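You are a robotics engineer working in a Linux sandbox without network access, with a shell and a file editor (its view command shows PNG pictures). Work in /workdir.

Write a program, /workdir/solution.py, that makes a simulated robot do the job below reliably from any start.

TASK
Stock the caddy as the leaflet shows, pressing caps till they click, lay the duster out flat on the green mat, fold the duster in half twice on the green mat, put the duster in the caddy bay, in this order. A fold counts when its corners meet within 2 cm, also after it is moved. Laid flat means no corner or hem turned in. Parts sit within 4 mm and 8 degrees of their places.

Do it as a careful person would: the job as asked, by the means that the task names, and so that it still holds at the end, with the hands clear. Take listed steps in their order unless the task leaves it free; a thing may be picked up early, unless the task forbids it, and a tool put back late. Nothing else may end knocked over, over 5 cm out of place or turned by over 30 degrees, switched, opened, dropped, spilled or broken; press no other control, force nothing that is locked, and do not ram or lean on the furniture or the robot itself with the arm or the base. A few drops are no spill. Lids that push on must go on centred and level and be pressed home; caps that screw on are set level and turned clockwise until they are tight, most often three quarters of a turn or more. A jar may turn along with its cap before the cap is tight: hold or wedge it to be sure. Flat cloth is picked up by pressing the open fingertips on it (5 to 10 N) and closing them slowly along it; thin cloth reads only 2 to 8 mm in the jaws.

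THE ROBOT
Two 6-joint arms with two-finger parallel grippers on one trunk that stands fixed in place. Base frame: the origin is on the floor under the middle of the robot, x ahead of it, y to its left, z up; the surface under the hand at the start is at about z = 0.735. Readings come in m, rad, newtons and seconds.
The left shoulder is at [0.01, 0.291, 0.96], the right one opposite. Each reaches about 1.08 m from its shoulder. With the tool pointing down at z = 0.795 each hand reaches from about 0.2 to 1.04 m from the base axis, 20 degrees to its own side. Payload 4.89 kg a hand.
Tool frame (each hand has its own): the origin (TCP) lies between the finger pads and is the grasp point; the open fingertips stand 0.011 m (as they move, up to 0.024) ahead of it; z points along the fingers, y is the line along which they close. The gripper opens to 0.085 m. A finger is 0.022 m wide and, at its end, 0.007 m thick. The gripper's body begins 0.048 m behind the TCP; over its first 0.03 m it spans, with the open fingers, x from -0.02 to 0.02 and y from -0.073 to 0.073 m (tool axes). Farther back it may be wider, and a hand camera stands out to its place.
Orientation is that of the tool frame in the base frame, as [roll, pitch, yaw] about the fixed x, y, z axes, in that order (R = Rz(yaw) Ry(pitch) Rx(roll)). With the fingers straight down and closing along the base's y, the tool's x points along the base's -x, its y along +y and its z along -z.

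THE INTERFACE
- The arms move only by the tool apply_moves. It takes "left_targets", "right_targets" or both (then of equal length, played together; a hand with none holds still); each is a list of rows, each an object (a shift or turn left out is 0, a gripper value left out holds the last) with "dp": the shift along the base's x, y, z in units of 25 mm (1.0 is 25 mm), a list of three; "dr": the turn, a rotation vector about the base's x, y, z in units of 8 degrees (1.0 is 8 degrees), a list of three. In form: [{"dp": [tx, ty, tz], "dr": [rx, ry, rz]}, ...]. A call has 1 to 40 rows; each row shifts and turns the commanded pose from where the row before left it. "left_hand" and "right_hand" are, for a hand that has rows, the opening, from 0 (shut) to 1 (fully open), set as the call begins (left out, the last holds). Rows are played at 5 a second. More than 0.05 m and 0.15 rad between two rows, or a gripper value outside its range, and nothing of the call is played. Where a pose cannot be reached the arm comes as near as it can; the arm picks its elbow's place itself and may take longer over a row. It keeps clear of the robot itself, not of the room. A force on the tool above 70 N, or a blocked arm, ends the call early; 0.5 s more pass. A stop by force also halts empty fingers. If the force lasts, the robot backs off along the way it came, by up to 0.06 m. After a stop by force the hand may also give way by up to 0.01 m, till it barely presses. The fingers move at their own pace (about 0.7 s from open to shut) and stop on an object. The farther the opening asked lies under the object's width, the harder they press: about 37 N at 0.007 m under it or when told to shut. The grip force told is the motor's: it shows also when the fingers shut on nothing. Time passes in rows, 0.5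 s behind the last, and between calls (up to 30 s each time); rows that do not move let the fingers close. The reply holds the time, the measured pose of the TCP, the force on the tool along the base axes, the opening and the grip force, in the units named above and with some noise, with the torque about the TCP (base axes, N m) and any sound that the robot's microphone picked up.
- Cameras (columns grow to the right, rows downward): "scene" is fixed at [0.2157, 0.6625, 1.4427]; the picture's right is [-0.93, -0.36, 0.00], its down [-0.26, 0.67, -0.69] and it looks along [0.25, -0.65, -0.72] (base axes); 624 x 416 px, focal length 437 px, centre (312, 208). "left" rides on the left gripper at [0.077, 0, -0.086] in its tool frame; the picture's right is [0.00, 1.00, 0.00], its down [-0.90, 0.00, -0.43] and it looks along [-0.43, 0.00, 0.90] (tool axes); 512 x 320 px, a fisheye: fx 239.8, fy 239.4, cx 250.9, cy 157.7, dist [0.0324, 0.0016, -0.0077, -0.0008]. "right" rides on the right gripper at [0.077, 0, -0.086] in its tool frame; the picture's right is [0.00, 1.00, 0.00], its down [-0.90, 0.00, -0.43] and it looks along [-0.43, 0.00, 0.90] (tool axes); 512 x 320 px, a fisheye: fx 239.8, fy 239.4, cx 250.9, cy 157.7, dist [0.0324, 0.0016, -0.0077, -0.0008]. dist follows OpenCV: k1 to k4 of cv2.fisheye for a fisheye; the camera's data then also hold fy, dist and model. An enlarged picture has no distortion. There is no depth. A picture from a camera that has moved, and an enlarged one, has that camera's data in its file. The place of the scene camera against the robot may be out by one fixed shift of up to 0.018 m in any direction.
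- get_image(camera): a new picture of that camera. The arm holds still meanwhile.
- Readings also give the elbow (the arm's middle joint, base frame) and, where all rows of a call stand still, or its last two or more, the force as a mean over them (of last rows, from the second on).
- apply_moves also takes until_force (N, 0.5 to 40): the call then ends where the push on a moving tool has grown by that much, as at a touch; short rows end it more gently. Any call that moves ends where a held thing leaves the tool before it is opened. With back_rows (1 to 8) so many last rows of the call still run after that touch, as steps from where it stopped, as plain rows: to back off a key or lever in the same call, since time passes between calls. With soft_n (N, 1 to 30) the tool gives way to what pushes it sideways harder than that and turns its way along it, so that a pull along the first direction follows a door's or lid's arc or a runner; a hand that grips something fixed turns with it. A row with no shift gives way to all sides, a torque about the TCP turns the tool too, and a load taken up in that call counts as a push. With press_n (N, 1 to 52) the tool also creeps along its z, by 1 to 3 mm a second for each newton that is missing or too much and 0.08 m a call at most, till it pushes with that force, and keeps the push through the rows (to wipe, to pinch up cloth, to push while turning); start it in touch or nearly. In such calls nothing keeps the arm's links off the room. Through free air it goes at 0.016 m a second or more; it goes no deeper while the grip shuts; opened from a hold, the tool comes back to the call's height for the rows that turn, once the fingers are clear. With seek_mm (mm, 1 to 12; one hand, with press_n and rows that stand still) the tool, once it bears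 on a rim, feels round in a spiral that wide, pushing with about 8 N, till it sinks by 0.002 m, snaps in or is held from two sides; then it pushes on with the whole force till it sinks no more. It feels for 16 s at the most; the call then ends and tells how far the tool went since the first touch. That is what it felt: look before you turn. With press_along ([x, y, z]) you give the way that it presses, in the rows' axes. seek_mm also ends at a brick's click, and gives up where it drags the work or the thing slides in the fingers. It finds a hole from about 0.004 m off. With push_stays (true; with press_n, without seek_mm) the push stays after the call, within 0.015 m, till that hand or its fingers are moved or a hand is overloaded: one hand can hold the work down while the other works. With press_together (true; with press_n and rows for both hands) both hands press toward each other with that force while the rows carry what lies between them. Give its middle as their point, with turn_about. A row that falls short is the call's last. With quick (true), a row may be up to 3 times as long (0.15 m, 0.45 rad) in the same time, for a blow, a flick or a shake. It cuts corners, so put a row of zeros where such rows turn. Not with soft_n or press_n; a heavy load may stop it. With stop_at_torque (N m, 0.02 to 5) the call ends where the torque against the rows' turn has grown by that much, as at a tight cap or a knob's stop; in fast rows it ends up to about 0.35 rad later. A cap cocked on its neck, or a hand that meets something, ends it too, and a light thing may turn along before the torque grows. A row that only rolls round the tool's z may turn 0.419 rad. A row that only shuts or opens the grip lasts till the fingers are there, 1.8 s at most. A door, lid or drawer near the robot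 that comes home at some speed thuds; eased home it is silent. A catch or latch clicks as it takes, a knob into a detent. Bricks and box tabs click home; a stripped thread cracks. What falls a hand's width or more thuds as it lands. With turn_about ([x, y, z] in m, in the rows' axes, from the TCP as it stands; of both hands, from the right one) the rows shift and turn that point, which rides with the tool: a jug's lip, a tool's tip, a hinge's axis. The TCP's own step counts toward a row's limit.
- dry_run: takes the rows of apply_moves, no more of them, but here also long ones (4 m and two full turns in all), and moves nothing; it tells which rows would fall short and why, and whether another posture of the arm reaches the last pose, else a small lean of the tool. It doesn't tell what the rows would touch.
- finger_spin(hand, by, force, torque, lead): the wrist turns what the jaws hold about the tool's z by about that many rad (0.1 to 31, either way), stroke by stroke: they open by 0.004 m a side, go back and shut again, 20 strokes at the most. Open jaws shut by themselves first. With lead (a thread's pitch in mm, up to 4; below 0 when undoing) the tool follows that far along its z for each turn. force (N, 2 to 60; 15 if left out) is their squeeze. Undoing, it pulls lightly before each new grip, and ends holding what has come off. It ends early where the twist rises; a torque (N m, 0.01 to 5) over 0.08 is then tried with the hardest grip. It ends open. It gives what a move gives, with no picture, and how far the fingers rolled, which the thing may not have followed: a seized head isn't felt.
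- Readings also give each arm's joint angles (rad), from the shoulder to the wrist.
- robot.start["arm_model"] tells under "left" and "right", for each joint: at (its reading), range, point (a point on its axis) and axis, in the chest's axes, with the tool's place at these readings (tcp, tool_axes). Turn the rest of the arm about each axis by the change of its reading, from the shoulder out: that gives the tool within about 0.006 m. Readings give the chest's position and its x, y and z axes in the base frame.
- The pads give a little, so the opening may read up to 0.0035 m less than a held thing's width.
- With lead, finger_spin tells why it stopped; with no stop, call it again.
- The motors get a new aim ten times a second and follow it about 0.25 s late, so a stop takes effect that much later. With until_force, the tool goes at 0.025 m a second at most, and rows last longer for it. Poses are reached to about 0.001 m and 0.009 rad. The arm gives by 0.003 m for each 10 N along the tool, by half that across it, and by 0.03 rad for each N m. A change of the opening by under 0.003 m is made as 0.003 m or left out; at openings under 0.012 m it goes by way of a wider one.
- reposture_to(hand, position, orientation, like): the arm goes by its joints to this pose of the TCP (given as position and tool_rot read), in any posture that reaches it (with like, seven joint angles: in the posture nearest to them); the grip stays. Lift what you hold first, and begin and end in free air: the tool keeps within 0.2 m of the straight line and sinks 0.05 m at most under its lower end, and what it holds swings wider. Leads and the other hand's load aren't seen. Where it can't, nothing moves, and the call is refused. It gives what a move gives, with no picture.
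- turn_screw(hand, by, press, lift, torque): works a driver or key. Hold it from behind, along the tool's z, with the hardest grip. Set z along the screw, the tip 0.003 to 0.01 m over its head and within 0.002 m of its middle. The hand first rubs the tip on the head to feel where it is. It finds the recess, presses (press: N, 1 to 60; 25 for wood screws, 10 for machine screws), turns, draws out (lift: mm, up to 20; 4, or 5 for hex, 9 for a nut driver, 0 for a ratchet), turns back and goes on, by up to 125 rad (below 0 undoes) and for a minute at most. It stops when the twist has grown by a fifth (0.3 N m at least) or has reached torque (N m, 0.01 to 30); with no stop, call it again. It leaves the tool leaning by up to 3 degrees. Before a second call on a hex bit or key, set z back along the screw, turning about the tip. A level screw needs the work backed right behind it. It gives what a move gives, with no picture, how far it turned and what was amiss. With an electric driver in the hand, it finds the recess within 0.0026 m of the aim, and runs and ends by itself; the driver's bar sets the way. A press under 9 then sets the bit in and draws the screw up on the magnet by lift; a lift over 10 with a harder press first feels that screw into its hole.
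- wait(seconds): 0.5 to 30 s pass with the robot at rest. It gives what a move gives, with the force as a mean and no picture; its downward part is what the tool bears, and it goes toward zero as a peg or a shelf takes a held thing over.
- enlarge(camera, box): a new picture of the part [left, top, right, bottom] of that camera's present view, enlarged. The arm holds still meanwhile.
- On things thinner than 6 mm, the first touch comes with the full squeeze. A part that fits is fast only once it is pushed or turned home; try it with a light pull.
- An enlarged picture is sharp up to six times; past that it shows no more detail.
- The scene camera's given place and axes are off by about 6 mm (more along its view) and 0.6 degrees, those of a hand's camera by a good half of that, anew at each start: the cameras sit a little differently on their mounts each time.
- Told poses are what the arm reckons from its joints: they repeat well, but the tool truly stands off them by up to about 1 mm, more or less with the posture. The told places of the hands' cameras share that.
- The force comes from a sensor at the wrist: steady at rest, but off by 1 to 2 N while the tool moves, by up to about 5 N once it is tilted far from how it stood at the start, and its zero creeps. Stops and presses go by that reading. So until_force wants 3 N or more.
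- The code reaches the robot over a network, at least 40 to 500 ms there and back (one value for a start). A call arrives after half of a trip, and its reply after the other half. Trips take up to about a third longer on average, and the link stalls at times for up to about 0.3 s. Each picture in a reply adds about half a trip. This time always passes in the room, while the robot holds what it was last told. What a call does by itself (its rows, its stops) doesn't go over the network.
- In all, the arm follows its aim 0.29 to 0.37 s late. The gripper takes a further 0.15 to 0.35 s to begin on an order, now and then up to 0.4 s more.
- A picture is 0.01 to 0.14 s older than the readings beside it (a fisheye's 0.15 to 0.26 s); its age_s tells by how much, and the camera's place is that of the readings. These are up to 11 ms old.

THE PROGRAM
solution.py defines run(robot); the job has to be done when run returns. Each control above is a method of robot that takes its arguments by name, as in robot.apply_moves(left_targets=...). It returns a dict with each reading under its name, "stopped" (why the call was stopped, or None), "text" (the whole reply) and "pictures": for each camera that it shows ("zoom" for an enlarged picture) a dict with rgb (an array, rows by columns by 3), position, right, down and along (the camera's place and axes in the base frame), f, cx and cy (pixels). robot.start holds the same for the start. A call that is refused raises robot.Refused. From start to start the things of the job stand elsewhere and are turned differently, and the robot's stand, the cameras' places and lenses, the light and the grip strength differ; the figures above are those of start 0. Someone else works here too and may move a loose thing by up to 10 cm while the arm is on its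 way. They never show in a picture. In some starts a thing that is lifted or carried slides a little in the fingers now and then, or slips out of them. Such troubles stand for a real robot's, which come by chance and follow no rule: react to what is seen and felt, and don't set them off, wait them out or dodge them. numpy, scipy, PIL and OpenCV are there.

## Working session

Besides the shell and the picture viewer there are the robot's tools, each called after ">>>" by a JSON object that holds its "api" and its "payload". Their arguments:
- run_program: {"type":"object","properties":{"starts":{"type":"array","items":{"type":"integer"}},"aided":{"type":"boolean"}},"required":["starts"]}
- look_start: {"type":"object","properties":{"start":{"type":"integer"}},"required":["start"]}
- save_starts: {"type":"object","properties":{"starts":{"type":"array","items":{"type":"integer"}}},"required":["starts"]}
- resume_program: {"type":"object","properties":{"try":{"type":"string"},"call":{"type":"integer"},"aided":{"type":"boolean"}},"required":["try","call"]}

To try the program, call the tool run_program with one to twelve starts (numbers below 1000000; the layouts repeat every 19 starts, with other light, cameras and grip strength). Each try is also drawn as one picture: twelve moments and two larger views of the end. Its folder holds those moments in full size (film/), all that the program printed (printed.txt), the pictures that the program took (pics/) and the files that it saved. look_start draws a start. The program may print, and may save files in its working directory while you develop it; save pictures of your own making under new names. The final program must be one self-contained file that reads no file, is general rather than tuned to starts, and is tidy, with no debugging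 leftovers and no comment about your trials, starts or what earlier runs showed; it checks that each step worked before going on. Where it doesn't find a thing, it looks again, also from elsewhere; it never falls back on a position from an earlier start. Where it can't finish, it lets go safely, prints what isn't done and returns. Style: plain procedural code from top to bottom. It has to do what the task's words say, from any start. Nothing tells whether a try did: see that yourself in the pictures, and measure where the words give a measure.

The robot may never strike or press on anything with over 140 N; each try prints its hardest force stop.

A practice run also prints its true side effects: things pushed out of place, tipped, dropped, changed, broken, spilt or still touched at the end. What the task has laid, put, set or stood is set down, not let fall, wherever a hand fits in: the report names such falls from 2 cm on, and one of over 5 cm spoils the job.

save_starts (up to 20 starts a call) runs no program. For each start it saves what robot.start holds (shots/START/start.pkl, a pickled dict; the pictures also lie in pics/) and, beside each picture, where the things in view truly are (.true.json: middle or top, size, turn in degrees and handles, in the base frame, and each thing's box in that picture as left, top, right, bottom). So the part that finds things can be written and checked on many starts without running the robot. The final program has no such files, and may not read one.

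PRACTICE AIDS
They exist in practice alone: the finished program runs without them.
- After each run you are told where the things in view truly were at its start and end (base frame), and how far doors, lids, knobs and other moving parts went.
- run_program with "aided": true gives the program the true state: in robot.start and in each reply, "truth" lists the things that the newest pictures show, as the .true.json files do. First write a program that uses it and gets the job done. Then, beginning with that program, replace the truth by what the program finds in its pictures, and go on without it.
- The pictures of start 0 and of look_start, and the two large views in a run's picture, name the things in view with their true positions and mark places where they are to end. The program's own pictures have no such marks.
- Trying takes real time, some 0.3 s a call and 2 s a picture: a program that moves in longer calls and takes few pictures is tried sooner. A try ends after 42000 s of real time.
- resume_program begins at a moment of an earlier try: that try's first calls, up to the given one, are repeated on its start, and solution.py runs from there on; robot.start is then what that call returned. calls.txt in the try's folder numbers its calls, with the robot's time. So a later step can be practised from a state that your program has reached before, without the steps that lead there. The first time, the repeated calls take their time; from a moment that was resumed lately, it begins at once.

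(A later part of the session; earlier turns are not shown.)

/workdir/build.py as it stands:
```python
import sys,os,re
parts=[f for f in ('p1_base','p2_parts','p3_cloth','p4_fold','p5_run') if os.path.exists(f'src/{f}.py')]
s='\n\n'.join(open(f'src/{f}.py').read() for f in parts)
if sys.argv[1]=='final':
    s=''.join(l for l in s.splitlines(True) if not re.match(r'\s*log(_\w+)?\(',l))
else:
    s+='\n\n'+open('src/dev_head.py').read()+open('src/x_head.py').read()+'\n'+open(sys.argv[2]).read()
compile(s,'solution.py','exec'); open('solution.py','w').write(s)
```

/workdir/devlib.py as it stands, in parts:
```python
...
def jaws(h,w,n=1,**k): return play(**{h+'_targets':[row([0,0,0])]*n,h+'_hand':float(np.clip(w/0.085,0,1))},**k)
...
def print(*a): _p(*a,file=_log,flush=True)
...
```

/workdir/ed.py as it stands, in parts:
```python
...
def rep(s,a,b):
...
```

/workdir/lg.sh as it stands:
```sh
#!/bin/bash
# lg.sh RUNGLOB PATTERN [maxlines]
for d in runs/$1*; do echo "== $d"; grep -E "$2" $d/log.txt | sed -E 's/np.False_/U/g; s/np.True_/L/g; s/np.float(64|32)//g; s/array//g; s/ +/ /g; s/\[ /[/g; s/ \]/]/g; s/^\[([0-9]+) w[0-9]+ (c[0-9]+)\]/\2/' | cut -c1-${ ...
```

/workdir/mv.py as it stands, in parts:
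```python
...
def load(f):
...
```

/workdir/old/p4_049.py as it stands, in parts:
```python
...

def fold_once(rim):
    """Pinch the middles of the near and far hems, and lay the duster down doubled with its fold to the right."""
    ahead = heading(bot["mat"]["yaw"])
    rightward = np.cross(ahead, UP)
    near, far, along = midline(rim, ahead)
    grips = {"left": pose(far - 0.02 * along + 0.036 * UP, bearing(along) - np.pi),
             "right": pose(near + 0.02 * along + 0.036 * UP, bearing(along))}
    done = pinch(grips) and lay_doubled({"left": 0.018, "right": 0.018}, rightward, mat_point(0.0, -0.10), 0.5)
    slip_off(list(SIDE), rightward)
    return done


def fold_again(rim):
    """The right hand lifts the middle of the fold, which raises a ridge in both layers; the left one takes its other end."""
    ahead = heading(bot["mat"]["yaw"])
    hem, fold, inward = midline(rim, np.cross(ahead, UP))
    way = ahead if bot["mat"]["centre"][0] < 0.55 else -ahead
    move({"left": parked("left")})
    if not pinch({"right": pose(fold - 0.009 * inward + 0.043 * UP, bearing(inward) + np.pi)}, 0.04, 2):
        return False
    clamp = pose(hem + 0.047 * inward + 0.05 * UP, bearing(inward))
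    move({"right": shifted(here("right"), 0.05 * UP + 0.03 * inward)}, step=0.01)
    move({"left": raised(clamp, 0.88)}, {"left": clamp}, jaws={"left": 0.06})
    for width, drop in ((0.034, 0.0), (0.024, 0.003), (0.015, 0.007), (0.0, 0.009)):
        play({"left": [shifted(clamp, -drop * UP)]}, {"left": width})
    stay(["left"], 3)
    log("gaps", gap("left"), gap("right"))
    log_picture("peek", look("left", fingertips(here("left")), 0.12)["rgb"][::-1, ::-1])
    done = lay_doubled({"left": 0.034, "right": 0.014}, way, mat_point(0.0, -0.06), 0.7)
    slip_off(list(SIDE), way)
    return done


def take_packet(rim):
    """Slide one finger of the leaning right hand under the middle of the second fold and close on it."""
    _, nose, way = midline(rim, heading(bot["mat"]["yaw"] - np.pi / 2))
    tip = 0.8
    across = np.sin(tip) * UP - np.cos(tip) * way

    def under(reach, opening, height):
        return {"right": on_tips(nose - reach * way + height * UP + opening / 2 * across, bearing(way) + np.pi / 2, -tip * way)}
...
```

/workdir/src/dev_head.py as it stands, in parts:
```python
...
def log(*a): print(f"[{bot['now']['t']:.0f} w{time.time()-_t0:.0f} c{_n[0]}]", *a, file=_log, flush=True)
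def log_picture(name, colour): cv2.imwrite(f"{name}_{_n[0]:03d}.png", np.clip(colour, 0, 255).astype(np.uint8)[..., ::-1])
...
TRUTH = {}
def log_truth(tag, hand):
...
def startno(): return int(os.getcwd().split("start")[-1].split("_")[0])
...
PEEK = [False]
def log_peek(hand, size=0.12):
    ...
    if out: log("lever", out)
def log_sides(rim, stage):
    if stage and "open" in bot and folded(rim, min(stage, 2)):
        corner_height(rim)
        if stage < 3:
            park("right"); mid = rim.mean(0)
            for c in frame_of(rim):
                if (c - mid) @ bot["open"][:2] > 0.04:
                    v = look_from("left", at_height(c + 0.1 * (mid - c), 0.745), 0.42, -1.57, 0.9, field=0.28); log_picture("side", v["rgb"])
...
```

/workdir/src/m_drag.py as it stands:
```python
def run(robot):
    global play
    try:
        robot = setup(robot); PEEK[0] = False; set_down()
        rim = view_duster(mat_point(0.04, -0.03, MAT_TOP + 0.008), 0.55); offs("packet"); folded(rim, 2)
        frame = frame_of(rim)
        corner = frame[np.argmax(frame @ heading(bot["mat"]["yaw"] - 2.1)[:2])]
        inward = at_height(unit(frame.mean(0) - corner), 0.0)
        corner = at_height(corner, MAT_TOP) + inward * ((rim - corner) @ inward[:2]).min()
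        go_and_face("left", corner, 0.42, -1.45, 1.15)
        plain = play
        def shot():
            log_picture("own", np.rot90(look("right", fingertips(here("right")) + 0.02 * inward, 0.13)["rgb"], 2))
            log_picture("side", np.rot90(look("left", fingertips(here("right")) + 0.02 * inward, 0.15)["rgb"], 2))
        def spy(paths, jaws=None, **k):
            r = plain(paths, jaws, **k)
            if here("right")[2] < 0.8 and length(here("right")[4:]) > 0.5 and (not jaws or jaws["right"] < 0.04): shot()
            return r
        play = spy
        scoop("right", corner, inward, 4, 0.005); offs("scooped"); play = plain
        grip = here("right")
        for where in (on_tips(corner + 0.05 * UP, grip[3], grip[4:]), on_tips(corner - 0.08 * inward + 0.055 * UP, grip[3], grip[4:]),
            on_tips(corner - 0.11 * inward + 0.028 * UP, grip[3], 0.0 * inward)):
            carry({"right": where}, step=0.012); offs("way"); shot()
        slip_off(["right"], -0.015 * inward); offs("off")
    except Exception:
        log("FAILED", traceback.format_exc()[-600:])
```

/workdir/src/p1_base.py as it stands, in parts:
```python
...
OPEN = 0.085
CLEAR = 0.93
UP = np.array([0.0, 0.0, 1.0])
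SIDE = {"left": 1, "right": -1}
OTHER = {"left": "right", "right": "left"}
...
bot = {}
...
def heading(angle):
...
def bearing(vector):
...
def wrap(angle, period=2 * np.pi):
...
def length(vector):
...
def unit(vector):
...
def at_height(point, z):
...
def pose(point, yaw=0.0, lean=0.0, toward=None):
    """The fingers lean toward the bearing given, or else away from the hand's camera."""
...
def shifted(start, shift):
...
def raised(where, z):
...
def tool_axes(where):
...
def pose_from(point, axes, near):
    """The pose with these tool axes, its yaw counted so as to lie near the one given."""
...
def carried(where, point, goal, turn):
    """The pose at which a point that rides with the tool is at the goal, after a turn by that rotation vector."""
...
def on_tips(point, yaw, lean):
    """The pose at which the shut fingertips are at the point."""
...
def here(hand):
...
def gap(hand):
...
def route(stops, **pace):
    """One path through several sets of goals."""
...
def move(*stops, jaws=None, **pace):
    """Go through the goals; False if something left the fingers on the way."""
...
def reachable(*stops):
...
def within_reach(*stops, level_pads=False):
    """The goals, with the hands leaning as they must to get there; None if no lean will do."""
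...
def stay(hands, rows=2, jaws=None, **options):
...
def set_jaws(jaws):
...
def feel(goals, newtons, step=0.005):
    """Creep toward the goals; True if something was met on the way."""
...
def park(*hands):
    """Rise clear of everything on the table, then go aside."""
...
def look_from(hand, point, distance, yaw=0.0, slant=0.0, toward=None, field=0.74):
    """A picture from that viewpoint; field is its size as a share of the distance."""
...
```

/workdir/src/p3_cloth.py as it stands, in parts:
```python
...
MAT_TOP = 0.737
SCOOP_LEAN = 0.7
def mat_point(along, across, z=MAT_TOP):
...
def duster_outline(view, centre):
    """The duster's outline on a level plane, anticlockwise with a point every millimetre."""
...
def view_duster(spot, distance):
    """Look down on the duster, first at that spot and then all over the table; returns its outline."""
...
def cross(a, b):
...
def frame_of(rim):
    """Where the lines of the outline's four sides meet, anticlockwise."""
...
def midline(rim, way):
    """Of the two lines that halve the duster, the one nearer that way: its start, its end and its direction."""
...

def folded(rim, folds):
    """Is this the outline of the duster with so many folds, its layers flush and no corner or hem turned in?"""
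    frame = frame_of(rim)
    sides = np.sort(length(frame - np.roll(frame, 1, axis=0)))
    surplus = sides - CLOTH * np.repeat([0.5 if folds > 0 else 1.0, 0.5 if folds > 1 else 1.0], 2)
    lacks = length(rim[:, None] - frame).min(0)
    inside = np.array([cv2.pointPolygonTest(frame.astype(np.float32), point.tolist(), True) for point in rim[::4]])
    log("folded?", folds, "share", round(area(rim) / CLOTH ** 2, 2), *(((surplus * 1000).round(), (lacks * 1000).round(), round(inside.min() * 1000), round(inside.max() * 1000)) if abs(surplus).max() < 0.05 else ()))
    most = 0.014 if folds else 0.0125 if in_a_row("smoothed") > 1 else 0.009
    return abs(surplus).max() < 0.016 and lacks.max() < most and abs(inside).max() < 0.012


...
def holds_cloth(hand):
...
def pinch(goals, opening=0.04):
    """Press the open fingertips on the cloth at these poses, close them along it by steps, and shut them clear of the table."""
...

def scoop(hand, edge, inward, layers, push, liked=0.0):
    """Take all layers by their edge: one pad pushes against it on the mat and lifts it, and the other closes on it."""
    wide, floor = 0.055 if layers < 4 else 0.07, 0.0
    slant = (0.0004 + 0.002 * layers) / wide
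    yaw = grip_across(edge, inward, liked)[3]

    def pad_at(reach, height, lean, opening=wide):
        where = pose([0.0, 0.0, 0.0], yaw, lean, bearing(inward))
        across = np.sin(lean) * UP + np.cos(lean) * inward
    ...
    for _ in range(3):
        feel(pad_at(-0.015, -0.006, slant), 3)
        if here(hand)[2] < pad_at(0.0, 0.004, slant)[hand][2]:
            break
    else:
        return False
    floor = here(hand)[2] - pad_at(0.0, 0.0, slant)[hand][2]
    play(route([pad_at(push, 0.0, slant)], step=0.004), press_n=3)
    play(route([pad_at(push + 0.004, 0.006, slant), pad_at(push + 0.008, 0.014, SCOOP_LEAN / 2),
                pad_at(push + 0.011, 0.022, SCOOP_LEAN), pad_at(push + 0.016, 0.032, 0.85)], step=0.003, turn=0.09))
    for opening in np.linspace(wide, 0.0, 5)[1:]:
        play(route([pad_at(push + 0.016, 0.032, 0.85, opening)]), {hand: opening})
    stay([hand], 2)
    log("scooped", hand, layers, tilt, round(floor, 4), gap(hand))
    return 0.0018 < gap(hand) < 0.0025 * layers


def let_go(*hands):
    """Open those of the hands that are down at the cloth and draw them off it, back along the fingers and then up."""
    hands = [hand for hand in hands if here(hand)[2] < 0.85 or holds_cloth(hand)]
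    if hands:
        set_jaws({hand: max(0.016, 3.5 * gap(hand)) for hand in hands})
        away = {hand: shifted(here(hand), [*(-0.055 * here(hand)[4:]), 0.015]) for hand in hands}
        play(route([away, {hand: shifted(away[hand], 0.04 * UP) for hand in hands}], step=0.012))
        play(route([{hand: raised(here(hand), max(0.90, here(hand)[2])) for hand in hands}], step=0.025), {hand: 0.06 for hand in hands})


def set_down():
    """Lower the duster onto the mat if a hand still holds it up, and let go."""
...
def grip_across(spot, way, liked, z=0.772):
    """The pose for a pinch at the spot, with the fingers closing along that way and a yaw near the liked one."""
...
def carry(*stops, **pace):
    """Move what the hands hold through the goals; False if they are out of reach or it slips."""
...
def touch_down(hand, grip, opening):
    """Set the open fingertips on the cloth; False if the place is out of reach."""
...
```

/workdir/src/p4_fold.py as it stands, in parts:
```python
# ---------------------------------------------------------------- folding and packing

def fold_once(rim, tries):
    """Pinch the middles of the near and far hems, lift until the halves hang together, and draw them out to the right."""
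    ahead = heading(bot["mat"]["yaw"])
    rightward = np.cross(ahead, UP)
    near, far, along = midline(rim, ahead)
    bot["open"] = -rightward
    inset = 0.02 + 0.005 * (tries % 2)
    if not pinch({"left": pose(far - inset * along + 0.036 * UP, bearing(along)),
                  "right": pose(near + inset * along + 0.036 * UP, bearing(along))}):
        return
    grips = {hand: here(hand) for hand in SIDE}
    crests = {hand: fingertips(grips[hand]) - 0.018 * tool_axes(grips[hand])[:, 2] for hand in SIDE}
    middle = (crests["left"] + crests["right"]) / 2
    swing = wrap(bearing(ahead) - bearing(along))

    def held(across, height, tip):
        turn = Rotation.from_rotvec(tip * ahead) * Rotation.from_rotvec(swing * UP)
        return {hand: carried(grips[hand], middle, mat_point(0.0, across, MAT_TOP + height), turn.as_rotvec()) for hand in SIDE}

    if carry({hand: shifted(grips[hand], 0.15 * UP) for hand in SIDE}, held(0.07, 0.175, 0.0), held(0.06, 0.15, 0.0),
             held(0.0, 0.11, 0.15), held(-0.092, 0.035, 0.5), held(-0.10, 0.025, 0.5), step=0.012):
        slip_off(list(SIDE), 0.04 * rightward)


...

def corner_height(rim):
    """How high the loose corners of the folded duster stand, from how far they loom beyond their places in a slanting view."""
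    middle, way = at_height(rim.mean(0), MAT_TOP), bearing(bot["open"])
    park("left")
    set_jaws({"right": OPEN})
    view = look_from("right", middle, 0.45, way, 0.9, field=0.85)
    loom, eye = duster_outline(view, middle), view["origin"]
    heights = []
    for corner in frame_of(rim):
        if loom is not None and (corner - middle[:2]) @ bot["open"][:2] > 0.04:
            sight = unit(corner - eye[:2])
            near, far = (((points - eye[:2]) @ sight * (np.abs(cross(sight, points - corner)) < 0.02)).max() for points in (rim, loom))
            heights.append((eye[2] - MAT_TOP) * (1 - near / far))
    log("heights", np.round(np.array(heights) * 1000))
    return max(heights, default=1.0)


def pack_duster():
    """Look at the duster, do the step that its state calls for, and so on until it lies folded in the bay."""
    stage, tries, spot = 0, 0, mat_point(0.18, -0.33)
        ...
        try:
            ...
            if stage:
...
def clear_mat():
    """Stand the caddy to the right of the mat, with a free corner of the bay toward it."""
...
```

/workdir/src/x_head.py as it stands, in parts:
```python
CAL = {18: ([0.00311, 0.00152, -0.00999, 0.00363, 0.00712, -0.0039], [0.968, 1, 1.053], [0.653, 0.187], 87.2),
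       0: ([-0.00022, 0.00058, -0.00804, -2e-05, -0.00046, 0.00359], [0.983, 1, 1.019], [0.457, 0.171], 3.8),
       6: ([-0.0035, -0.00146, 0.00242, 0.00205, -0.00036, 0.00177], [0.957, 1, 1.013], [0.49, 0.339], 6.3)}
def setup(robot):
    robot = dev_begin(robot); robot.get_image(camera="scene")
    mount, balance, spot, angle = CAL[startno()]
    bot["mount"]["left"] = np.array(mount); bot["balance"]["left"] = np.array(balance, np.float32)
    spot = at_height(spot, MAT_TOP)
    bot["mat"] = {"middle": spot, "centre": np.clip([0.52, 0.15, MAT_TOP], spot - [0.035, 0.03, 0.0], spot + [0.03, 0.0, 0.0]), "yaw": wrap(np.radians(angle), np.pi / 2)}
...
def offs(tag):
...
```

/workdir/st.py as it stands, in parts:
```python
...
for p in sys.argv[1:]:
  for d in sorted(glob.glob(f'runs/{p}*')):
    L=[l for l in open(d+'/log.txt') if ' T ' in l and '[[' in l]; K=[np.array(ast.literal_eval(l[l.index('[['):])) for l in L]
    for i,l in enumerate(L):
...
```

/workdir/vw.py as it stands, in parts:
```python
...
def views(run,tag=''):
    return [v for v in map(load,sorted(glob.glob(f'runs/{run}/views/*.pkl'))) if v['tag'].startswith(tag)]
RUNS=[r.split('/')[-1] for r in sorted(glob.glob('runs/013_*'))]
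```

>>> {"api": "resume_program", "payload": {"try": "067_start0", "call": 290, "aided": true}}

```text
start 0: the program ran to its end; ended at 563 s after 55 calls; force stops 0; side effects: none; picture: runs/069_start0/film.png
truly, at the start (base frame, m): cleaning caddy middle [0.417, -0.156, 0.748], turned -88.0 degrees; cleaner bottle middle [0.706, -0.31, 0.779], turned -120.0 degrees; swab tube middle [0.391, -0.35, 0.77], turned -94.0 degrees; dusting brush middle [0.513, -0.306, 0.775], turned -5.0 degrees; air blower middle [0.398, -0.481, 0.787], turned 50.0 degrees; bottle cap middle [0.591, -0.359, 0.747], turned 0.0 degrees; tube cap middle [0.521, -0.357, 0.745], turned -156.0 degrees; brush cap middle [0.323, -0.324, 0.749], turned 140.0 degrees; duster middle [0.694, -0.178, 0.755], its own corners [[0.612, -0.231, 0.739], [0.607, -0.146, 0.741], [0.744, -0.201, 0.755], [0.746, -0.27, 0.736]], 21% lying open; green mat top [0.458, 0.171, 0.737], turned -86.0 degrees; caddy bay top [0.393, -0.156, 0.741], turned -88.0 degrees; radio housing middle [0.563, -0.574, 0.795], turned -86.0 degrees; short antenna middle [0.628, -0.499, 0.784], turned 94.0 degrees; channel knob middle [0.46, -0.531, 0.745], turned 94.0 degrees; antenna holder middle [0.628, -0.499, 0.747], turned -86.0 degrees; volume knob middle [0.435, -0.612, 0.743], turned 94.0 degrees
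truly, at the end (base frame, m): cleaning caddy middle [0.413, -0.276, 0.757], turned -146.0 degrees; cleaner bottle middle [0.706, -0.31, 0.779], turned -120.0 degrees; swab tube middle [0.353, -0.393, 0.77], turned -83.0 degrees; dusting brush middle [0.442, -0.445, 0.775], turned 11.0 degrees; air blower middle [0.398, -0.481, 0.787], turned 50.0 degrees; bottle cap middle [0.591, -0.359, 0.747], turned 0.0 degrees; brush cap middle [0.309, -0.344, 0.749], turned -126.0 degrees; duster middle [0.554, 0.126, 0.742], its own corners [[0.616, 0.195, 0.754], [0.618, 0.194, 0.751], [0.62, 0.196, 0.75], [0.617, 0.198, 0.746]], 27% lying open; green mat top [0.458, 0.171, 0.737], turned -86.0 degrees; caddy bay top [0.4, -0.257, 0.748], turned -146.0 degrees; red tape gun middle [0.407, 0.482, 0.764], turned 14.0 degrees; leaflet middle [0.796, 0.153, 0.868], turned -86.0 degrees
truly, parts that move: spares carton back top flap turns from 90 (shut) to 0 (open) degrees: 0 at the start, 0 to 0 on the way, 0 at the end; spares carton back wall turns from 90 (shut) to 0 (open) degrees: 178 at the start, 178 to 178 on the way, 178 at the end; spares carton back bottom flap turns from 90 (shut) to 0 (open) degrees: 0 at the start, 0 to 0 on the way, 0 at the end
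```

```bash
cd /workdir; W=220 ./lg.sh 069 "OFF|scooped|READY|FAILED|STOP" 40; python3 ims.py 6 235 069 'own|side'
```

```text
== runs/069_start0
c14 OFF packet 10 [[-2, -1, 9], [0, -2, 5], [2, 0, 4], [-1, 2, 0]] 0.756
c35 scooped right 4 0.0 0.0004 0.0
c36 OFF scooped 10 [[-2, -1, 9], [0, -2, 5], [2, 0, 4], [-1, 2, 0]] 0.776
c39 OFF way 9 [[-2, -1, 8], [0, -2, 5], [2, 0, 4], [-1, 2, 0]] 0.755
c44 OFF way 9 [[-2, -1, 8], [0, -2, 5], [2, 0, 4], [-1, 2, 0]] 0.755
c49 OFF way 9 [[-2, -1, 8], [0, -2, 5], [2, 0, 4], [-1, 2, 0]] 0.755
c55 OFF off 9 [[-2, -1, 8], [0, -2, 5], [2, 0, 4], [-1, 2, 0]] 0.755
```

View /workdir/v/b.png

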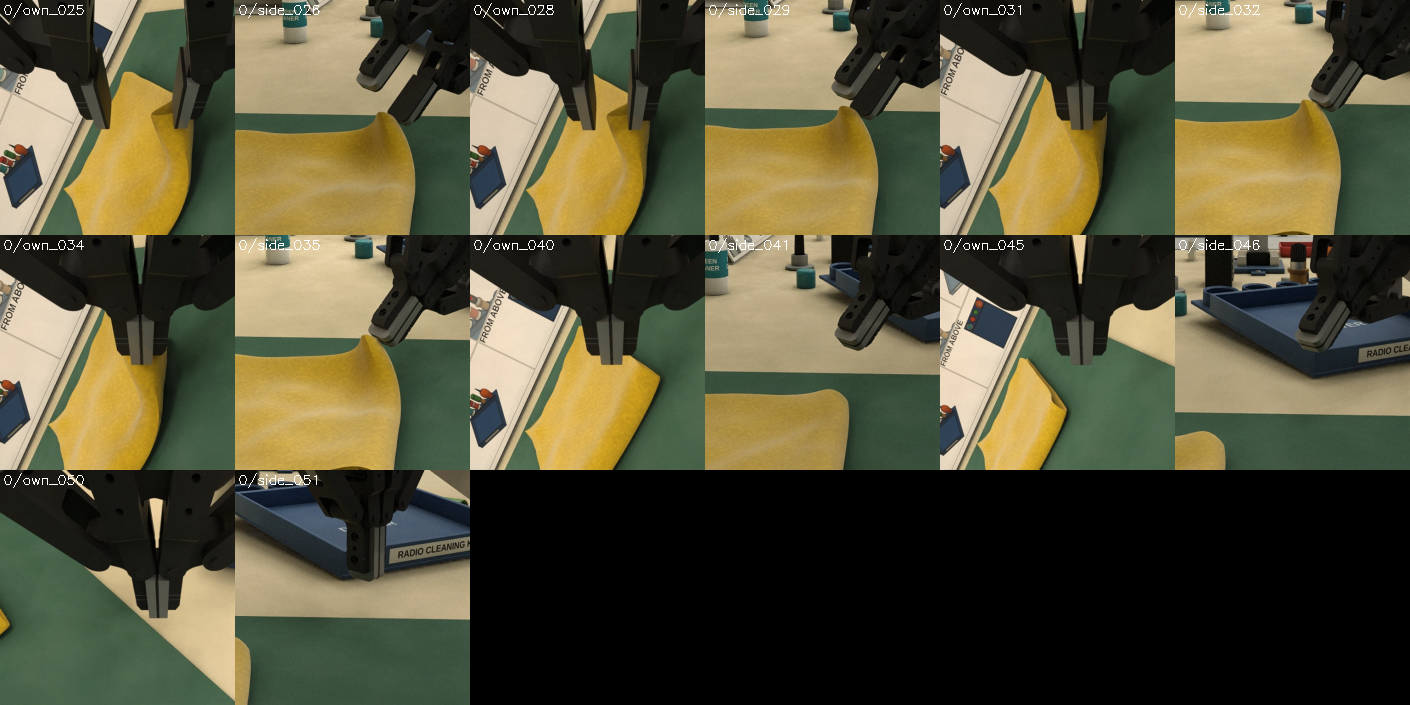

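```bash
cd /workdir && python3 - <<'E'
s=open('src/p3_cloth.py').read()
a=s.index('    play(route([pad_at(push + 0.004, 0.006, slant)'); b=s.index('    stay([hand], 2)\n    log("scooped"')
s=s[:a]+'''    play(route([pad_at(push + 0.001, 0.004, 0.6), pad_at(push + 0.002, 0.008, 0.85)], step=0.003, turn=0.09))
    for opening in np.linspace(wide, 0.0, 5)[1:]:
        play(route([pad_at(push + 0.002, 0.008, 0.85, opening)]), {hand: opening})
'''+s[b:]
open('src/p3_cloth.py','w').write(s)
s=open('src/m_drag.py').read()
s=s.replace('''        scoop("right", corner, inward, 4, 0.005); offs("scooped"); play = plain
''','''        for push in (0.003, 0.0055, 0.008):
            if scoop("right", corner, inward, 4, push): break
            play = plain; let_go("right"); play = spy
        offs("scooped"); play = plain
''').replace('(not jaws or jaws["right"] < 0.04)','(not jaws or 0.01 < jaws["right"] < 0.02)')
open('src/m_drag.py','w').write(s)
E
python3 build.py dev src/m_drag.py
```

```text
(no output)
```

>>> {"api": "resume_program", "payload": {"try": "067_start0", "call": 290, "aided": true}}

```text
start 0: the program ran to its end; ended at 584 s after 72 calls; force stops 0; side effects: none; picture: runs/070_start0/film.png
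truly, at the start (base frame, m): cleaning caddy middle [0.417, -0.156, 0.748], turned -88.0 degrees; cleaner bottle middle [0.706, -0.31, 0.779], turned -120.0 degrees; swab tube middle [0.391, -0.35, 0.77], turned -94.0 degrees; dusting brush middle [0.513, -0.306, 0.775], turned -5.0 degrees; air blower middle [0.398, -0.481, 0.787], turned 50.0 degrees; bottle cap middle [0.591, -0.359, 0.747], turned 0.0 degrees; tube cap middle [0.521, -0.357, 0.745], turned -156.0 degrees; brush cap middle [0.323, -0.324, 0.749], turned 140.0 degrees; duster middle [0.694, -0.178, 0.755], its own corners [[0.612, -0.231, 0.739], [0.607, -0.146, 0.741], [0.744, -0.201, 0.755], [0.746, -0.27, 0.736]], 21% lying open; green mat top [0.458, 0.171, 0.737], turned -86.0 degrees; caddy bay top [0.393, -0.156, 0.741], turned -88.0 degrees; radio housing middle [0.563, -0.574, 0.795], turned -86.0 degrees; short antenna middle [0.628, -0.499, 0.784], turned 94.0 degrees; channel knob middle [0.46, -0.531, 0.745], turned 94.0 degrees; antenna holder middle [0.628, -0.499, 0.747], turned -86.0 degrees; volume knob middle [0.435, -0.612, 0.743], turned 94.0 degrees
truly, at the end (base frame, m): cleaning caddy middle [0.413, -0.276, 0.757], turned -146.0 degrees; cleaner bottle middle [0.706, -0.31, 0.779], turned -120.0 degrees; swab tube middle [0.353, -0.393, 0.77], turned -83.0 degrees; dusting brush middle [0.442, -0.445, 0.775], turned 11.0 degrees; air blower middle [0.398, -0.481, 0.787], turned 50.0 degrees; bottle cap middle [0.591, -0.359, 0.747], turned 0.0 degrees; brush cap middle [0.309, -0.344, 0.749], turned -126.0 degrees; duster middle [0.467, 0.027, 0.741], its own corners [[0.529, 0.092, 0.751], [0.532, 0.093, 0.745], [0.533, 0.1, 0.751], [0.531, 0.103, 0.747]], 28%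 lying open; green mat top [0.458, 0.171, 0.737], turned -86.0 degrees; caddy bay top [0.4, -0.257, 0.748], turned -146.0 degrees; red tape gun middle [0.407, 0.482, 0.764], turned 14.0 degrees; leaflet middle [0.796, 0.153, 0.868], turned -86.0 degrees
truly, parts that move: spares carton back top flap turns from 90 (shut) to 0 (open) degrees: 0 at the start, 0 to 0 on the way, 0 at the end; spares carton back wall turns from 90 (shut) to 0 (open) degrees: 178 at the start, 178 to 178 on the way, 178 at the end; spares carton back bottom flap turns from 90 (shut) to 0 (open) degrees: 0 at the start, 0 to 0 on the way, 0 at the end
```

```bash
cd /workdir; W=220 ./lg.sh 070 "OFF|scooped|READY|FAILED|STOP" 40; python3 ims.py 6 235 070 'own|side'
```

```text
== runs/070_start0
c14 OFF packet 10 [[-2, -1, 9], [0, -2, 5], [2, 0, 4], [-1, 2, 0]] 0.756
c33 scooped right 4 0.0 0.0006 0.0
c52 scooped right 4 0.0 0.0002 0.0021
c53 OFF scooped 9 [[-3, -2, 7], [0, -2, 4], [3, 0, 5], [0, 4, 0]] 0.76
c56 OFF way 11 [[-3, -5, 5], [1, -4, 0], [2, 3, 5], [0, 5, 1]] 0.789
c61 OFF way 11 [[-2, -5, 5], [1, -4, 0], [2, 3, 5], [-1, 5, 1]] 0.795
c66 OFF way 11 [[-2, -5, 6], [1, -4, 0], [2, 3, 6], [0, 5, 2]] 0.77
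c72 OFF off 12 [[-2, -5, 6], [1, -4, 0], [2, 3, 6], [0, 6, 2]] 0.757
```

View /workdir/v/b.png

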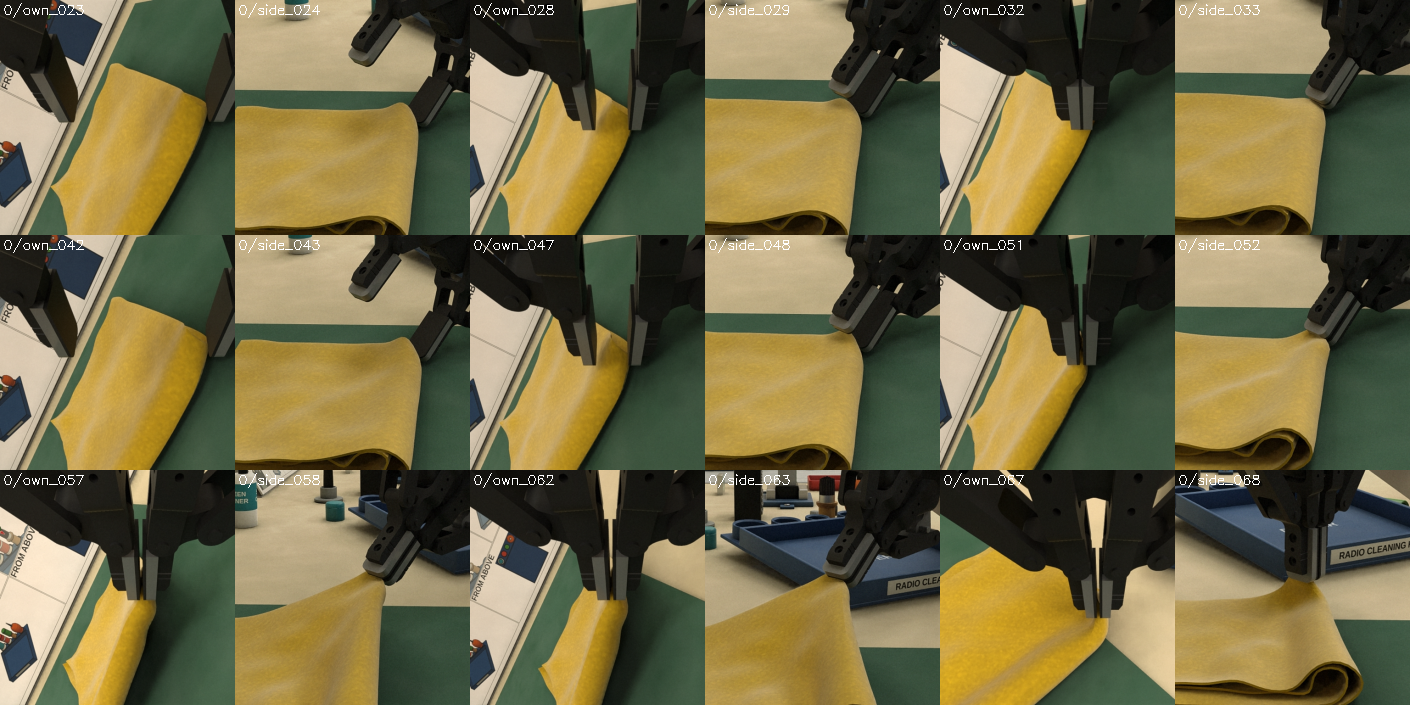

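```bash
cd /workdir
cat > mkcal.py <<'E'
# mkcal.py RUNPREFIX... : calibration and mat of those runs' starts, for resumes
import sys,glob,pickle,re,os,numpy as np
C=eval(open('src/cal.txt').read()) if os.path.exists('src/cal.txt') else {}
for p in sys.argv[1:]:
  for d in glob.glob(f'runs/{p}*'):
    v=pickle.load(open(sorted(glob.glob(d+'/views/*.pkl'),key=os.path.getmtime)[-1],'rb'))
    l=[l for l in open(d+'/log.txt') if '] mat [' in l][-1]; n=[float(x) for x in re.findall(r'-?\d+\.?\d*',l.split('mat')[1])]
    C[int(d.split('start')[-1])]=({h:v['mount'][h].round(5).tolist() for h in v['mount']},{h:[round(float(x),3) for x in v['balance'][h]] for h in v['mount']},n[:2],n[-1])
open('src/cal.txt','w').write(repr(C)); print(sorted(C))
E
python3 mkcal.py 066; python3 - <<'E'
import re
from ed import sub,rep
s=open('build.py').read()
if 'cal.txt' not in s:
    s=s.replace("+open('src/x_head.py').read()","+'CAL2 = '+open('src/cal.txt').read()+'\\n'+open('src/x_head.py').read()"); open('build.py','w').write(s)
s=open('src/x_head.py').read()
s=rep(s,'''    mount, balance, spot, angle = CAL[startno()]
    bot["mount"]["left"] = np.array(mount); bot["balance"]["left"] = np.array(balance, np.float32)
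''','''    mount, balance, spot, angle = CAL2.get(startno()) or CAL[startno()]
    if isinstance(mount, list): mount, balance = {"left": mount}, {"left": balance}
    for h in mount: bot["mount"][h] = np.array(mount[h]); bot["balance"][h] = np.array(balance[h], np.float32)
    if "caddy bay" not in TRUTH: robot.get_image(camera="right")
''')
open('src/x_head.py','w').write(s)

s=open('old/p3_067.py').read()
a=s.index('def scoop('); b=s.index('def let_go(')
s=s[:a]+s[b:]
s=rep(s,'''def folded(rim, folds):
    """Is this the outline of the duster with so many folds, its layers flush and no corner or hem turned in?"""''','''def folded(rim, folds, hidden=(0.0, 0.0)):
    """Is this, but for a spot that a hand hides, the outline of the duster with so many folds, flush and with nothing turned in?"""''')
s=rep(s,'''    lacks = length(rim[:, None] - frame).min(0)
    inside = np.array([cv2.pointPolygonTest(frame.astype(np.float32), point.tolist(), True) for point in rim[::4]])
''','''    lacks = length(rim[:, None] - frame[length(frame - hidden) > 0.06]).min(0)
    inside = np.array([cv2.pointPolygonTest(frame.astype(np.float32), point.tolist(), True) for point in rim[length(rim - hidden) > 0.06]])
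''')
open('src/p3_cloth.py','w').write(s)

s=open('old/p4_067.py').read()
a=s.index('def fold_once('); b=s.index('def corner_height(')
s=s[:a]+'''def fold_once(rim):
    """Pinch the middles of the near and far hems, lift until the halves hang together, and draw them out to the right.

    The right hand keeps its hold on the near end of the fold."""
    ahead = heading(bot["mat"]["yaw"])
    near, far, along = midline(rim, ahead)
    if not pinch({"left": pose(far - INSET * along + 0.036 * UP, bearing(along)),
                  "right": pose(near + INSET * along + 0.036 * UP, bearing(along) + np.pi)}):
        return False
    grips = {hand: here(hand) for hand in SIDE}
    middle = np.mean([crest(grip) for grip in grips.values()], axis=0)
    swing = wrap(bearing(ahead) - bearing(along))

    def held(across, height, tip):
        turn = Rotation.from_rotvec(tip * ahead) * Rotation.from_rotvec(swing * UP)
        return {hand: carried(grips[hand], middle, mat_point(0.0, across, MAT_TOP + height), turn.as_rotvec()) for hand in SIDE}

    if not carry({hand: shifted(grips[hand], 0.15 * UP) for hand in SIDE}, held(0.07, 0.175, 0.0), held(0.06, 0.15, 0.0),
                 held(0.0, 0.11, 0.15), held(-0.092, 0.035, 0.5), held(-0.10, 0.025, 0.5), step=0.012):
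        return False
    slip_off("left", 0.04 * np.cross(ahead, UP))
    return holds_cloth("right")


def crest(where):
    """Where the top of a pinched-up fold lies between the pads."""
    return where[:3] + 0.006 * tool_axes(where)[:, 2]


def slip_off(hand, run):
    """Open the fingers and draw them off a fold level, which tips it over flat."""
    set_jaws({hand: gap(hand) + 0.012})
    away = shifted(here(hand), run + 0.004 * UP)
    play(route([{hand: away}, {hand: shifted(away, 0.06 * UP)}], step=0.012))
    play(route([{hand: raised(here(hand), CLEAR)}]))


def fold_again():
    """Turn the strip's near end over onto the far one.

    The right hand lifts it by the fold until it stands as a triangle, and the left one takes its loose corners by their faces."""
    spot = mat_point(0.0, -0.03, MAT_TOP + 0.002)
    set_jaws({"left": OPEN})
    rim = duster_outline(look_from("left", spot, 0.5, field=0.95), spot)
    log_truth("view", None)
    if rim is None or not folded(rim, 1, here("right")[:2]):
        return
    along = midline(rim, heading(bot["mat"]["yaw"]))[2]
    leftward = np.cross(UP, along)
    corners = sorted((at_height(corner, spot[2]) for corner in frame_of(rim)), key=lambda corner: corner @ leftward)
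    pivot, near = np.mean(corners[:2], axis=0), min(corners[2:], key=lambda corner: corner @ along)
    radius = (pivot - crest(here("right"))) @ along
    log("radius", round(radius, 4), ((crest(here("right")) - pivot) @ leftward).round(4))

    def at_fold(angle, roll):
        turn = Rotation.from_rotvec(roll * (np.sin(angle) * leftward - np.cos(angle) * along))
        spoke, liked = turn.apply(-along), unit(leftward - UP)
        fingers = unit(liked - 0.6 * (liked @ spoke) * spoke)
        closing = unit(np.cross(spoke, fingers))
        tips = pivot + radius * spoke + 0.02 * turn.apply(leftward)
        return {"right": pose_from(tips - 0.024 * fingers, np.array([np.cross(closing, fingers), closing, fingers]).T, np.pi / 2)}

    def at_hem(angle, roll, spot, lean):
        turn = Rotation.from_rotvec(roll * (np.sin(angle) * leftward - np.cos(angle) * along))
        return {"left": on_tips(pivot + turn.apply(near - spot[0] * leftward + spot[1] * along - pivot),
                                bearing(turn.apply(-leftward)), lean[0] * along + lean[1] * leftward)}

    if not carry(*(at_fold(np.pi / 4, roll) for roll in np.linspace(0.4, np.pi / 2, 4)), step=0.012):
        return
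    log_truth("stood", "right")
    grip = at_hem(np.pi / 4, np.pi / 2, (0.046, 0.014), (0.28, -0.28))["left"]
    stops = within_reach(*({"left": shifted(grip, -back * tool_axes(grip)[:, 2] + rise * UP)} for back, rise in ((0.03, 0.1), (0.03, 0.0), (0.0, 0.0))),
                         level_pads=True)
    if not stops:
        return
    move(stops[0], jaws={"left": 0.06})
    move(*stops[1:], step=0.015)
    log_peek("left")
    for opening in (0.035, 0.014, 0.0):
        set_jaws({"left": opening})
    log("straddled", gap("left"), gap("right"))
    log_truth("straddled", "left")
    log_peek("left")
    course = ((0.95, 1.57, 1.57, (0.2, -0.2)), (1.25, 1.57, 1.57, (0.1, -0.1)), (1.57, 1.7, 1.7, (0.0, 0.0)), (1.57, 2.1, 2.1, (-0.35, 0.0)),
              (1.57, 2.5, 2.5, (-0.55, 0.05)), (1.57, 3.0, 2.87, (-0.55, 0.15)))
    if holds_cloth("left") and carry(*(at_fold(angle, roll) | at_hem(angle, hem_roll, X["put"], lean) for angle, roll, hem_roll, lean in course), step=0.012):
        log_truth("placed", "left")
        log_peek("left")
        slip_off("right", -0.04 * leftward)
        log_truth("released", "right")
        set_jaws({"left": OPEN})
        log_peek("left")
        grip = here("left")
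        move({"left": shifted(grip, 0.05 * UP)}, {"left": pose(at_height(grip[:3] + 0.06 * leftward, 0.92), grip[3])}, step=0.02)
        log_truth("released", "left")


def scoop(edge, inward, push):
    """Take all layers by their edge with the right hand: one pad pushes against it and lifts it, and the other closes on it."""
    wide, slant, floor = 0.07, 0.12, 0.0
    yaw = grip_across(edge, inward, 0.0)[3]

    def pad_at(reach, height, lean, opening=wide):
        where = pose([0.0, 0.0, 0.0], yaw, lean, bearing(inward))
        across = np.sin(lean) * UP + np.cos(lean) * inward
        ahead = (0.024 - 0.013 * (opening / OPEN) ** 2.7) * tool_axes(where)[:, 2]
        middle = edge + reach * inward + (floor + height) * UP + opening / 2 * across
        return {"right": carried(where, ahead, middle, across * tilt * (lean - slant))}

    for tilt in (0.0, 0.25, 0.5, -0.25, 0.75):
        approach = pad_at(-0.015, 0.15, slant), pad_at(-0.015, 0.012, slant)
        if reachable(*approach, *(pad_at(push, 0.012, SCOOP_LEAN, opening) for opening in (wide, 0.0))):
            break
    else:
        return False
    move(*approach, jaws={"right": wide})
    for _ in range(3):
        feel(pad_at(-0.015, -0.006, slant), 3)
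        if here("right")[2] < pad_at(0.0, 0.004, slant)["right"][2]:
            break
    else:
        return False
    floor = here("right")[2] - pad_at(0.0, 0.0, slant)["right"][2]
    play(route([pad_at(0.005, 0.0, slant)], step=0.004), press_n=3)
    play(route([pad_at((0.005 + push) / 2, 0.006, slant), pad_at(push - 0.001, 0.011, SCOOP_LEAN / 2),
                pad_at(push, 0.012, SCOOP_LEAN)], step=0.003, turn=0.09))
    for opening in np.linspace(wide, 0.0, 5)[1:]:
        play(route([pad_at(push, 0.012, SCOOP_LEAN, opening)]), {"right": opening})
    stay(["right"], 2)
    log("scooped", tilt, round(floor, 4), gap("right"))
    return 0.0018 < gap("right") < 0.01


def drag_into_bay(rim, tries):
    """Take the packet by its closed corner and draw it over a corner of the bay, along the bay's diagonal."""
    park("left")
    clear_mat()
    frame = frame_of(rim)
    corner = frame[np.argmax(frame @ heading(bot["mat"]["yaw"] - 2.1)[:2])]
    inward = at_height(unit(frame.mean(0) - corner), 0.0)
    corner = at_height(corner, MAT_TOP) + inward * ((rim - corner) @ inward[:2]).min()
    if not scoop(corner, inward, (0.016, 0.011, 0.02)[tries % 3]):
        return
    log_offs("scooped")
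    bay, sockets = at_height(bot["caddy"]["place"], MAT_TOP), bearing(bot["caddy"]["axes"][:, 0])
    way = max((heading(sockets + turn) for turn in (-np.pi / 4, np.pi / 4)), key=lambda way: way @ (bay - corner))
    grip, bot["open"] = here("right"), -way
    yaw = grip[3] + wrap(bearing(way) - bearing(-inward))
    if carry(*({"right": where} for where in (
            on_tips(corner - 0.01 * inward + 0.022 * UP, grip[3], grip[4:]), on_tips(bay - 0.20 * way + 0.025 * UP, yaw, -SCOOP_LEAN * way),
            on_tips(bay - 0.165 * way + 0.043 * UP, yaw, -SCOOP_LEAN * way),
            on_tips(bay - 0.05 * way + 0.043 * UP, yaw, -0.5 * way), on_tips(bay + 0.06 * way + 0.04 * UP, yaw, 0.2 * heading(sockets)),
            on_tips(bay + 0.092 * way + 0.034 * UP, yaw, 0.2 * heading(sockets)))), step=0.012):
        log_peek("right")
        slip_off("right", 0.015 * way)


'''+s[s.index('def pack_duster('):]
s=s.replace('''folding and packing

''','''folding and packing

INSET = 0.02


''',1)
open('src/p4_fold.py','w').write(s)
s=open('src/dev_head.py').read()
a=s.index('def log_sides(')
s=s[:a]+'''def log_sides(rim, stage): pass
def log_offs(tag):
    if TRUTH: offs(tag)
X = {"put": (0.034, 0.026)}
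'''
open('src/dev_head.py','w').write(s)
E
cat > src/m_fold.py <<'E'
def crimp(hand, tip, out, lack, to):
    if touch_down(hand, grip_across(tip - 0.026 * out, out, -SIDE[hand] * 0.6, 0.785), 0.04):
        stay([hand], 2, press_n=5)
        for width in (*np.linspace(0.04, to, 4)[1:], 0.03, 0.04 + lack):
            stay([hand], 1, {hand: width}, press_n=5)
        move({hand: raised(here(hand), 0.79)}, step=0.008)
        move({hand: raised(here(hand), 0.88)})
def side(rim):
    park("right"); mid = rim.mean(0); c = max(frame_of(rim), key=lambda c: c.sum())
    log_picture("side", np.rot90(look_from("left", at_height(c + 0.4 * (mid - c), 0.745), 0.42, -1.57, 0.9, field=0.42)["rgb"], 2))
def run(robot):
    try:
        robot = setup(robot); PEEK[0] = True; set_down()
        rim = view_duster(mat_point(0.0, 0.0), 0.55); folded(rim, 0)
        frame = frame_of(rim); outs = unit(frame - frame.mean(0))
        for k in np.flatnonzero(outs[:, 0] > 0):
            hand = "left" if outs[k, 1] > 0 else "right"; park(OTHER[hand])
            tip = at_height(rim[np.argmax(rim @ outs[k])], MAT_TOP)
            crimp(hand, tip, at_height(outs[k], 0.0), 0.004, 0.016); log_truth("crimped", None); offs("crimped")
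        rim = view_duster(mat_point(0.0, 0.0), 0.55); folded(rim, 0); log("READY")
        if fold_once(rim):
            log("READY"); fold_again()
        set_down()
        rim = view_duster(mat_point(0.04, -0.03, MAT_TOP + 0.008), 0.55); offs("packet"); side(rim); log("READY")
        if folded(rim, 2):
            drag_into_bay(rim, 0); set_down()
            rim = view_duster(at_height(bot["caddy"]["place"], MAT_TOP + 0.012), 0.42); offs("bay"); folded(rim, 2)
    except Exception:
        log("FAILED", traceback.format_exc()[-600:])
E
python3 build.py dev src/m_fold.py; sed -n 548,558p runs/066_start40/calls.txt | tr '\n' ';'; grep -n "c55[0-9]\]" runs/066_start40/log.txt | cut -c1-200; cat mock.py | head -30; cat t1.py | head -20
```

```text
[34, 38, 39, 40, 41, 52, 61, 63, 65, 68, 70, 75]
548 834.0 s apply_moves;549 836.3 s apply_moves;550 839.4 s apply_moves;551 840.8 s apply_moves;552 842.6 s apply_moves;553 842.8 s dry_run;554 845.8 s apply_moves;555 846.8 s apply_moves;556 847.0 s enlarge;557 847.4 s dry_run;558 851.8 s apply_moves;194:[847 w2382 c556]  T view 0.99 0.75 [[359, 332, 744], [387, 47, 738], [678, 75, 738], [646, 354, 750]]
195:[847 w2382 c556] folded? 0 share 0.99 [-6. -2.  1.  1.] [5. 8. 6. 3.] -2 6
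196:[847 w2382 c556] STAGE 1 0
# flow check of solution.py with a stub robot (no physics)
import os,sys,pickle,numpy as np,cv2
os.makedirs('/tmp/mk/000_start0',exist_ok=True); src=open('/workdir/solution.py').read(); os.chdir('/tmp/mk/000_start0')
if os.path.exists('log.txt'): os.remove('log.txt')
G={}; exec(src,G); globals().update({k:v for k,v in G.items() if not k.startswith('__')})
P={h:parked(h) for h in SIDE}; W={h:0.085 for h in SIDE}; TR=[]
def _play(paths,jaws=None,**o):
    for h,p in paths.items():
        for r in rows_through(P[h],p): assert np.linalg.norm(r['dp'])*.025<=.0501 and np.linalg.norm(r['dr'])*np.radians(8)<=.1501,(h,r)
        P[h]=np.array(p[-1] if 'until_force' not in o else p[len(p)*2//3])
    for h,w in (jaws or {}).items(): W[h]=max(w,0.0024)
    TR.append((paths,jaws,o))
G.update(play=_play,here=lambda h:P[h].copy(),gap=lambda h:W[h],force=lambda h:np.zeros(3),short_hands=lambda *s:[])
bot.update(now={'t':0},lays=[],stocked=[],mat=dict(middle=np.array([.53,.2,.737]),centre=np.array([.52,.18,.737]),yaw=0.),caddy=thing(CADDY,[.45,-.24,.735],spin(-1)))
def stored(run,n):
    d=pickle.load(open(f'/workdir/runs/{run}/views/{n:03d}.pkl','rb')); d['rgb']=cv2.imdecode(d['png'],1)
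    h=min(SIDE,key=lambda h:np.linalg.norm(d['now'][h+'_position']-np.array(d['position'])))
    d['colour']=d['rgb'].astype(np.float32)*d['balance'][h]; return corrected(d,d['mount'][h])
from mock import *
import time
np.set_printoptions(precision=3,suppress=True,linewidth=200)
v=stored('057_start27',688); rim=duster_outline(v,np.array([.5,.27,.741])); print(frame_of(rim))
fold_again(rim,0)
for paths,j,o in TR[-14:]:
    print(j,{h:(len(p),fingertips(p[len(p)//2]),p[len(p)//2][3:],fingertips(p[-1]),p[-1][3:]) for h,p in paths.items()})
v=stored('057_start21',952); G['look']=lambda *a:v
rim=duster_outline(v,np.array([.5,.2,.737])); t=time.time(); TR.clear(); open_up(rim,0); print(len(TR),time.time()-t); set_down()
v=stored('057_start21',983); rim=duster_outline(v,np.array([.5,.2,.737])); print(spread(rim))
print(open('log.txt').read()[-1500:])
```

>>> {"api": "resume_program", "payload": {"try": "066_start40", "call": 555, "aided": true}}

```text
start 40: the program ran to its end; ended at 969 s after 73 calls; force stops 0; side effects: none; picture: runs/071_start40/film.png
truly, at the start (base frame, m): cleaning caddy middle [0.475, -0.072, 0.749], turned 140.0 degrees; cleaner bottle middle [0.577, -0.262, 0.779], turned 0.0 degrees; swab tube middle [0.833, -0.131, 0.77], turned 77.0 degrees; dusting brush middle [0.528, -0.29, 0.775], turned 178.0 degrees; air blower middle [0.412, -0.404, 0.787], turned 27.0 degrees; bottle cap middle [0.669, -0.326, 0.747], turned -144.0 degrees; tube cap middle [0.627, -0.388, 0.745], turned 21.0 degrees; brush cap middle [0.844, -0.256, 0.749], turned -104.0 degrees; duster middle [0.736, -0.087, 0.755], its own corners [[0.677, -0.132, 0.736], [0.651, -0.062, 0.756], [0.822, -0.056, 0.736], [0.803, -0.14, 0.743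]], 23% lying open; green mat top [0.515, 0.222, 0.737], turned -85.0 degrees; caddy bay top [0.49, -0.053, 0.742], turned 140.0 degrees; short antenna middle [0.704, -0.443, 0.784], turned 95.0 degrees; radio housing middle [0.641, -0.519, 0.795], turned -85.0 degrees; leaflet middle [0.847, 0.241, 0.868], turned -86.0 degrees; antenna holder middle [0.704, -0.443, 0.747], turned -85.0 degrees; channel knob middle [0.537, -0.479, 0.745], turned 95.0 degrees
truly, at the end (base frame, m): cleaning caddy middle [0.48, -0.225, 0.748], turned 116.0 degrees; cleaner bottle middle [0.421, -0.334, 0.785], turned 58.0 degrees; swab tube middle [0.401, -0.291, 0.776], turned -124.0 degrees; dusting brush middle [0.381, -0.252, 0.781], turned 113.0 degrees; air blower middle [0.359, -0.207, 0.793], turned -19.0 degrees; bottle cap middle [0.421, -0.334, 0.826], turned -125.0 degrees; tube cap middle [0.401, -0.291, 0.807], turned -64.0 degrees; brush cap middle [0.381, -0.252, 0.807], turned 130.0 degrees; duster middle [0.526, 0.161, 0.74], its own corners [[0.369, 0.215, 0.742], [0.381, 0.219, 0.738], [0.676, 0.231, 0.738], [0.654, 0.237, 0.743]], 52% lying open; green mat top [0.515, 0.222, 0.737], turned -85.0 degrees; caddy bay top [0.502, -0.214, 0.741], turned 116.0 degrees; red tape gun middle [0.455, 0.532, 0.764], turned 15.0 degrees; leaflet middle [0.847, 0.241, 0.868], turned -86.0 degrees; radio housing middle [0.641, -0.519, 0.795], turned -85.0 degrees; channel knob middle [0.537, -0.479, 0.745], turned 95.0 degrees; volume knob middle [0.515, -0.561, 0.743], turned 95.0 degrees
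truly, parts that move: spares carton right wall turns from 90 (shut) to 0 (open) degrees: 2 at the start, 2 to 2 on the way, 2 at the end; spares carton right top flap turns from 90 (shut) to 0 (open) degrees: -0 at the start, -0 to -0 on the way, -0 at the end; spares carton back wall turns from 90 (shut) to 0 (open) degrees: 178 at the start, 178 to 178 on the way, 178 at the end; spares carton right bottom flap turns from 90 (shut) to 0 (open) degrees: -0 at the start, -0 to -0 on the way, -0 at the end; spares carton back top flap turns from 90 (shut) to 0 (open) degrees: 0 at the start, 0 to 0 on the way, 0 at the end
```

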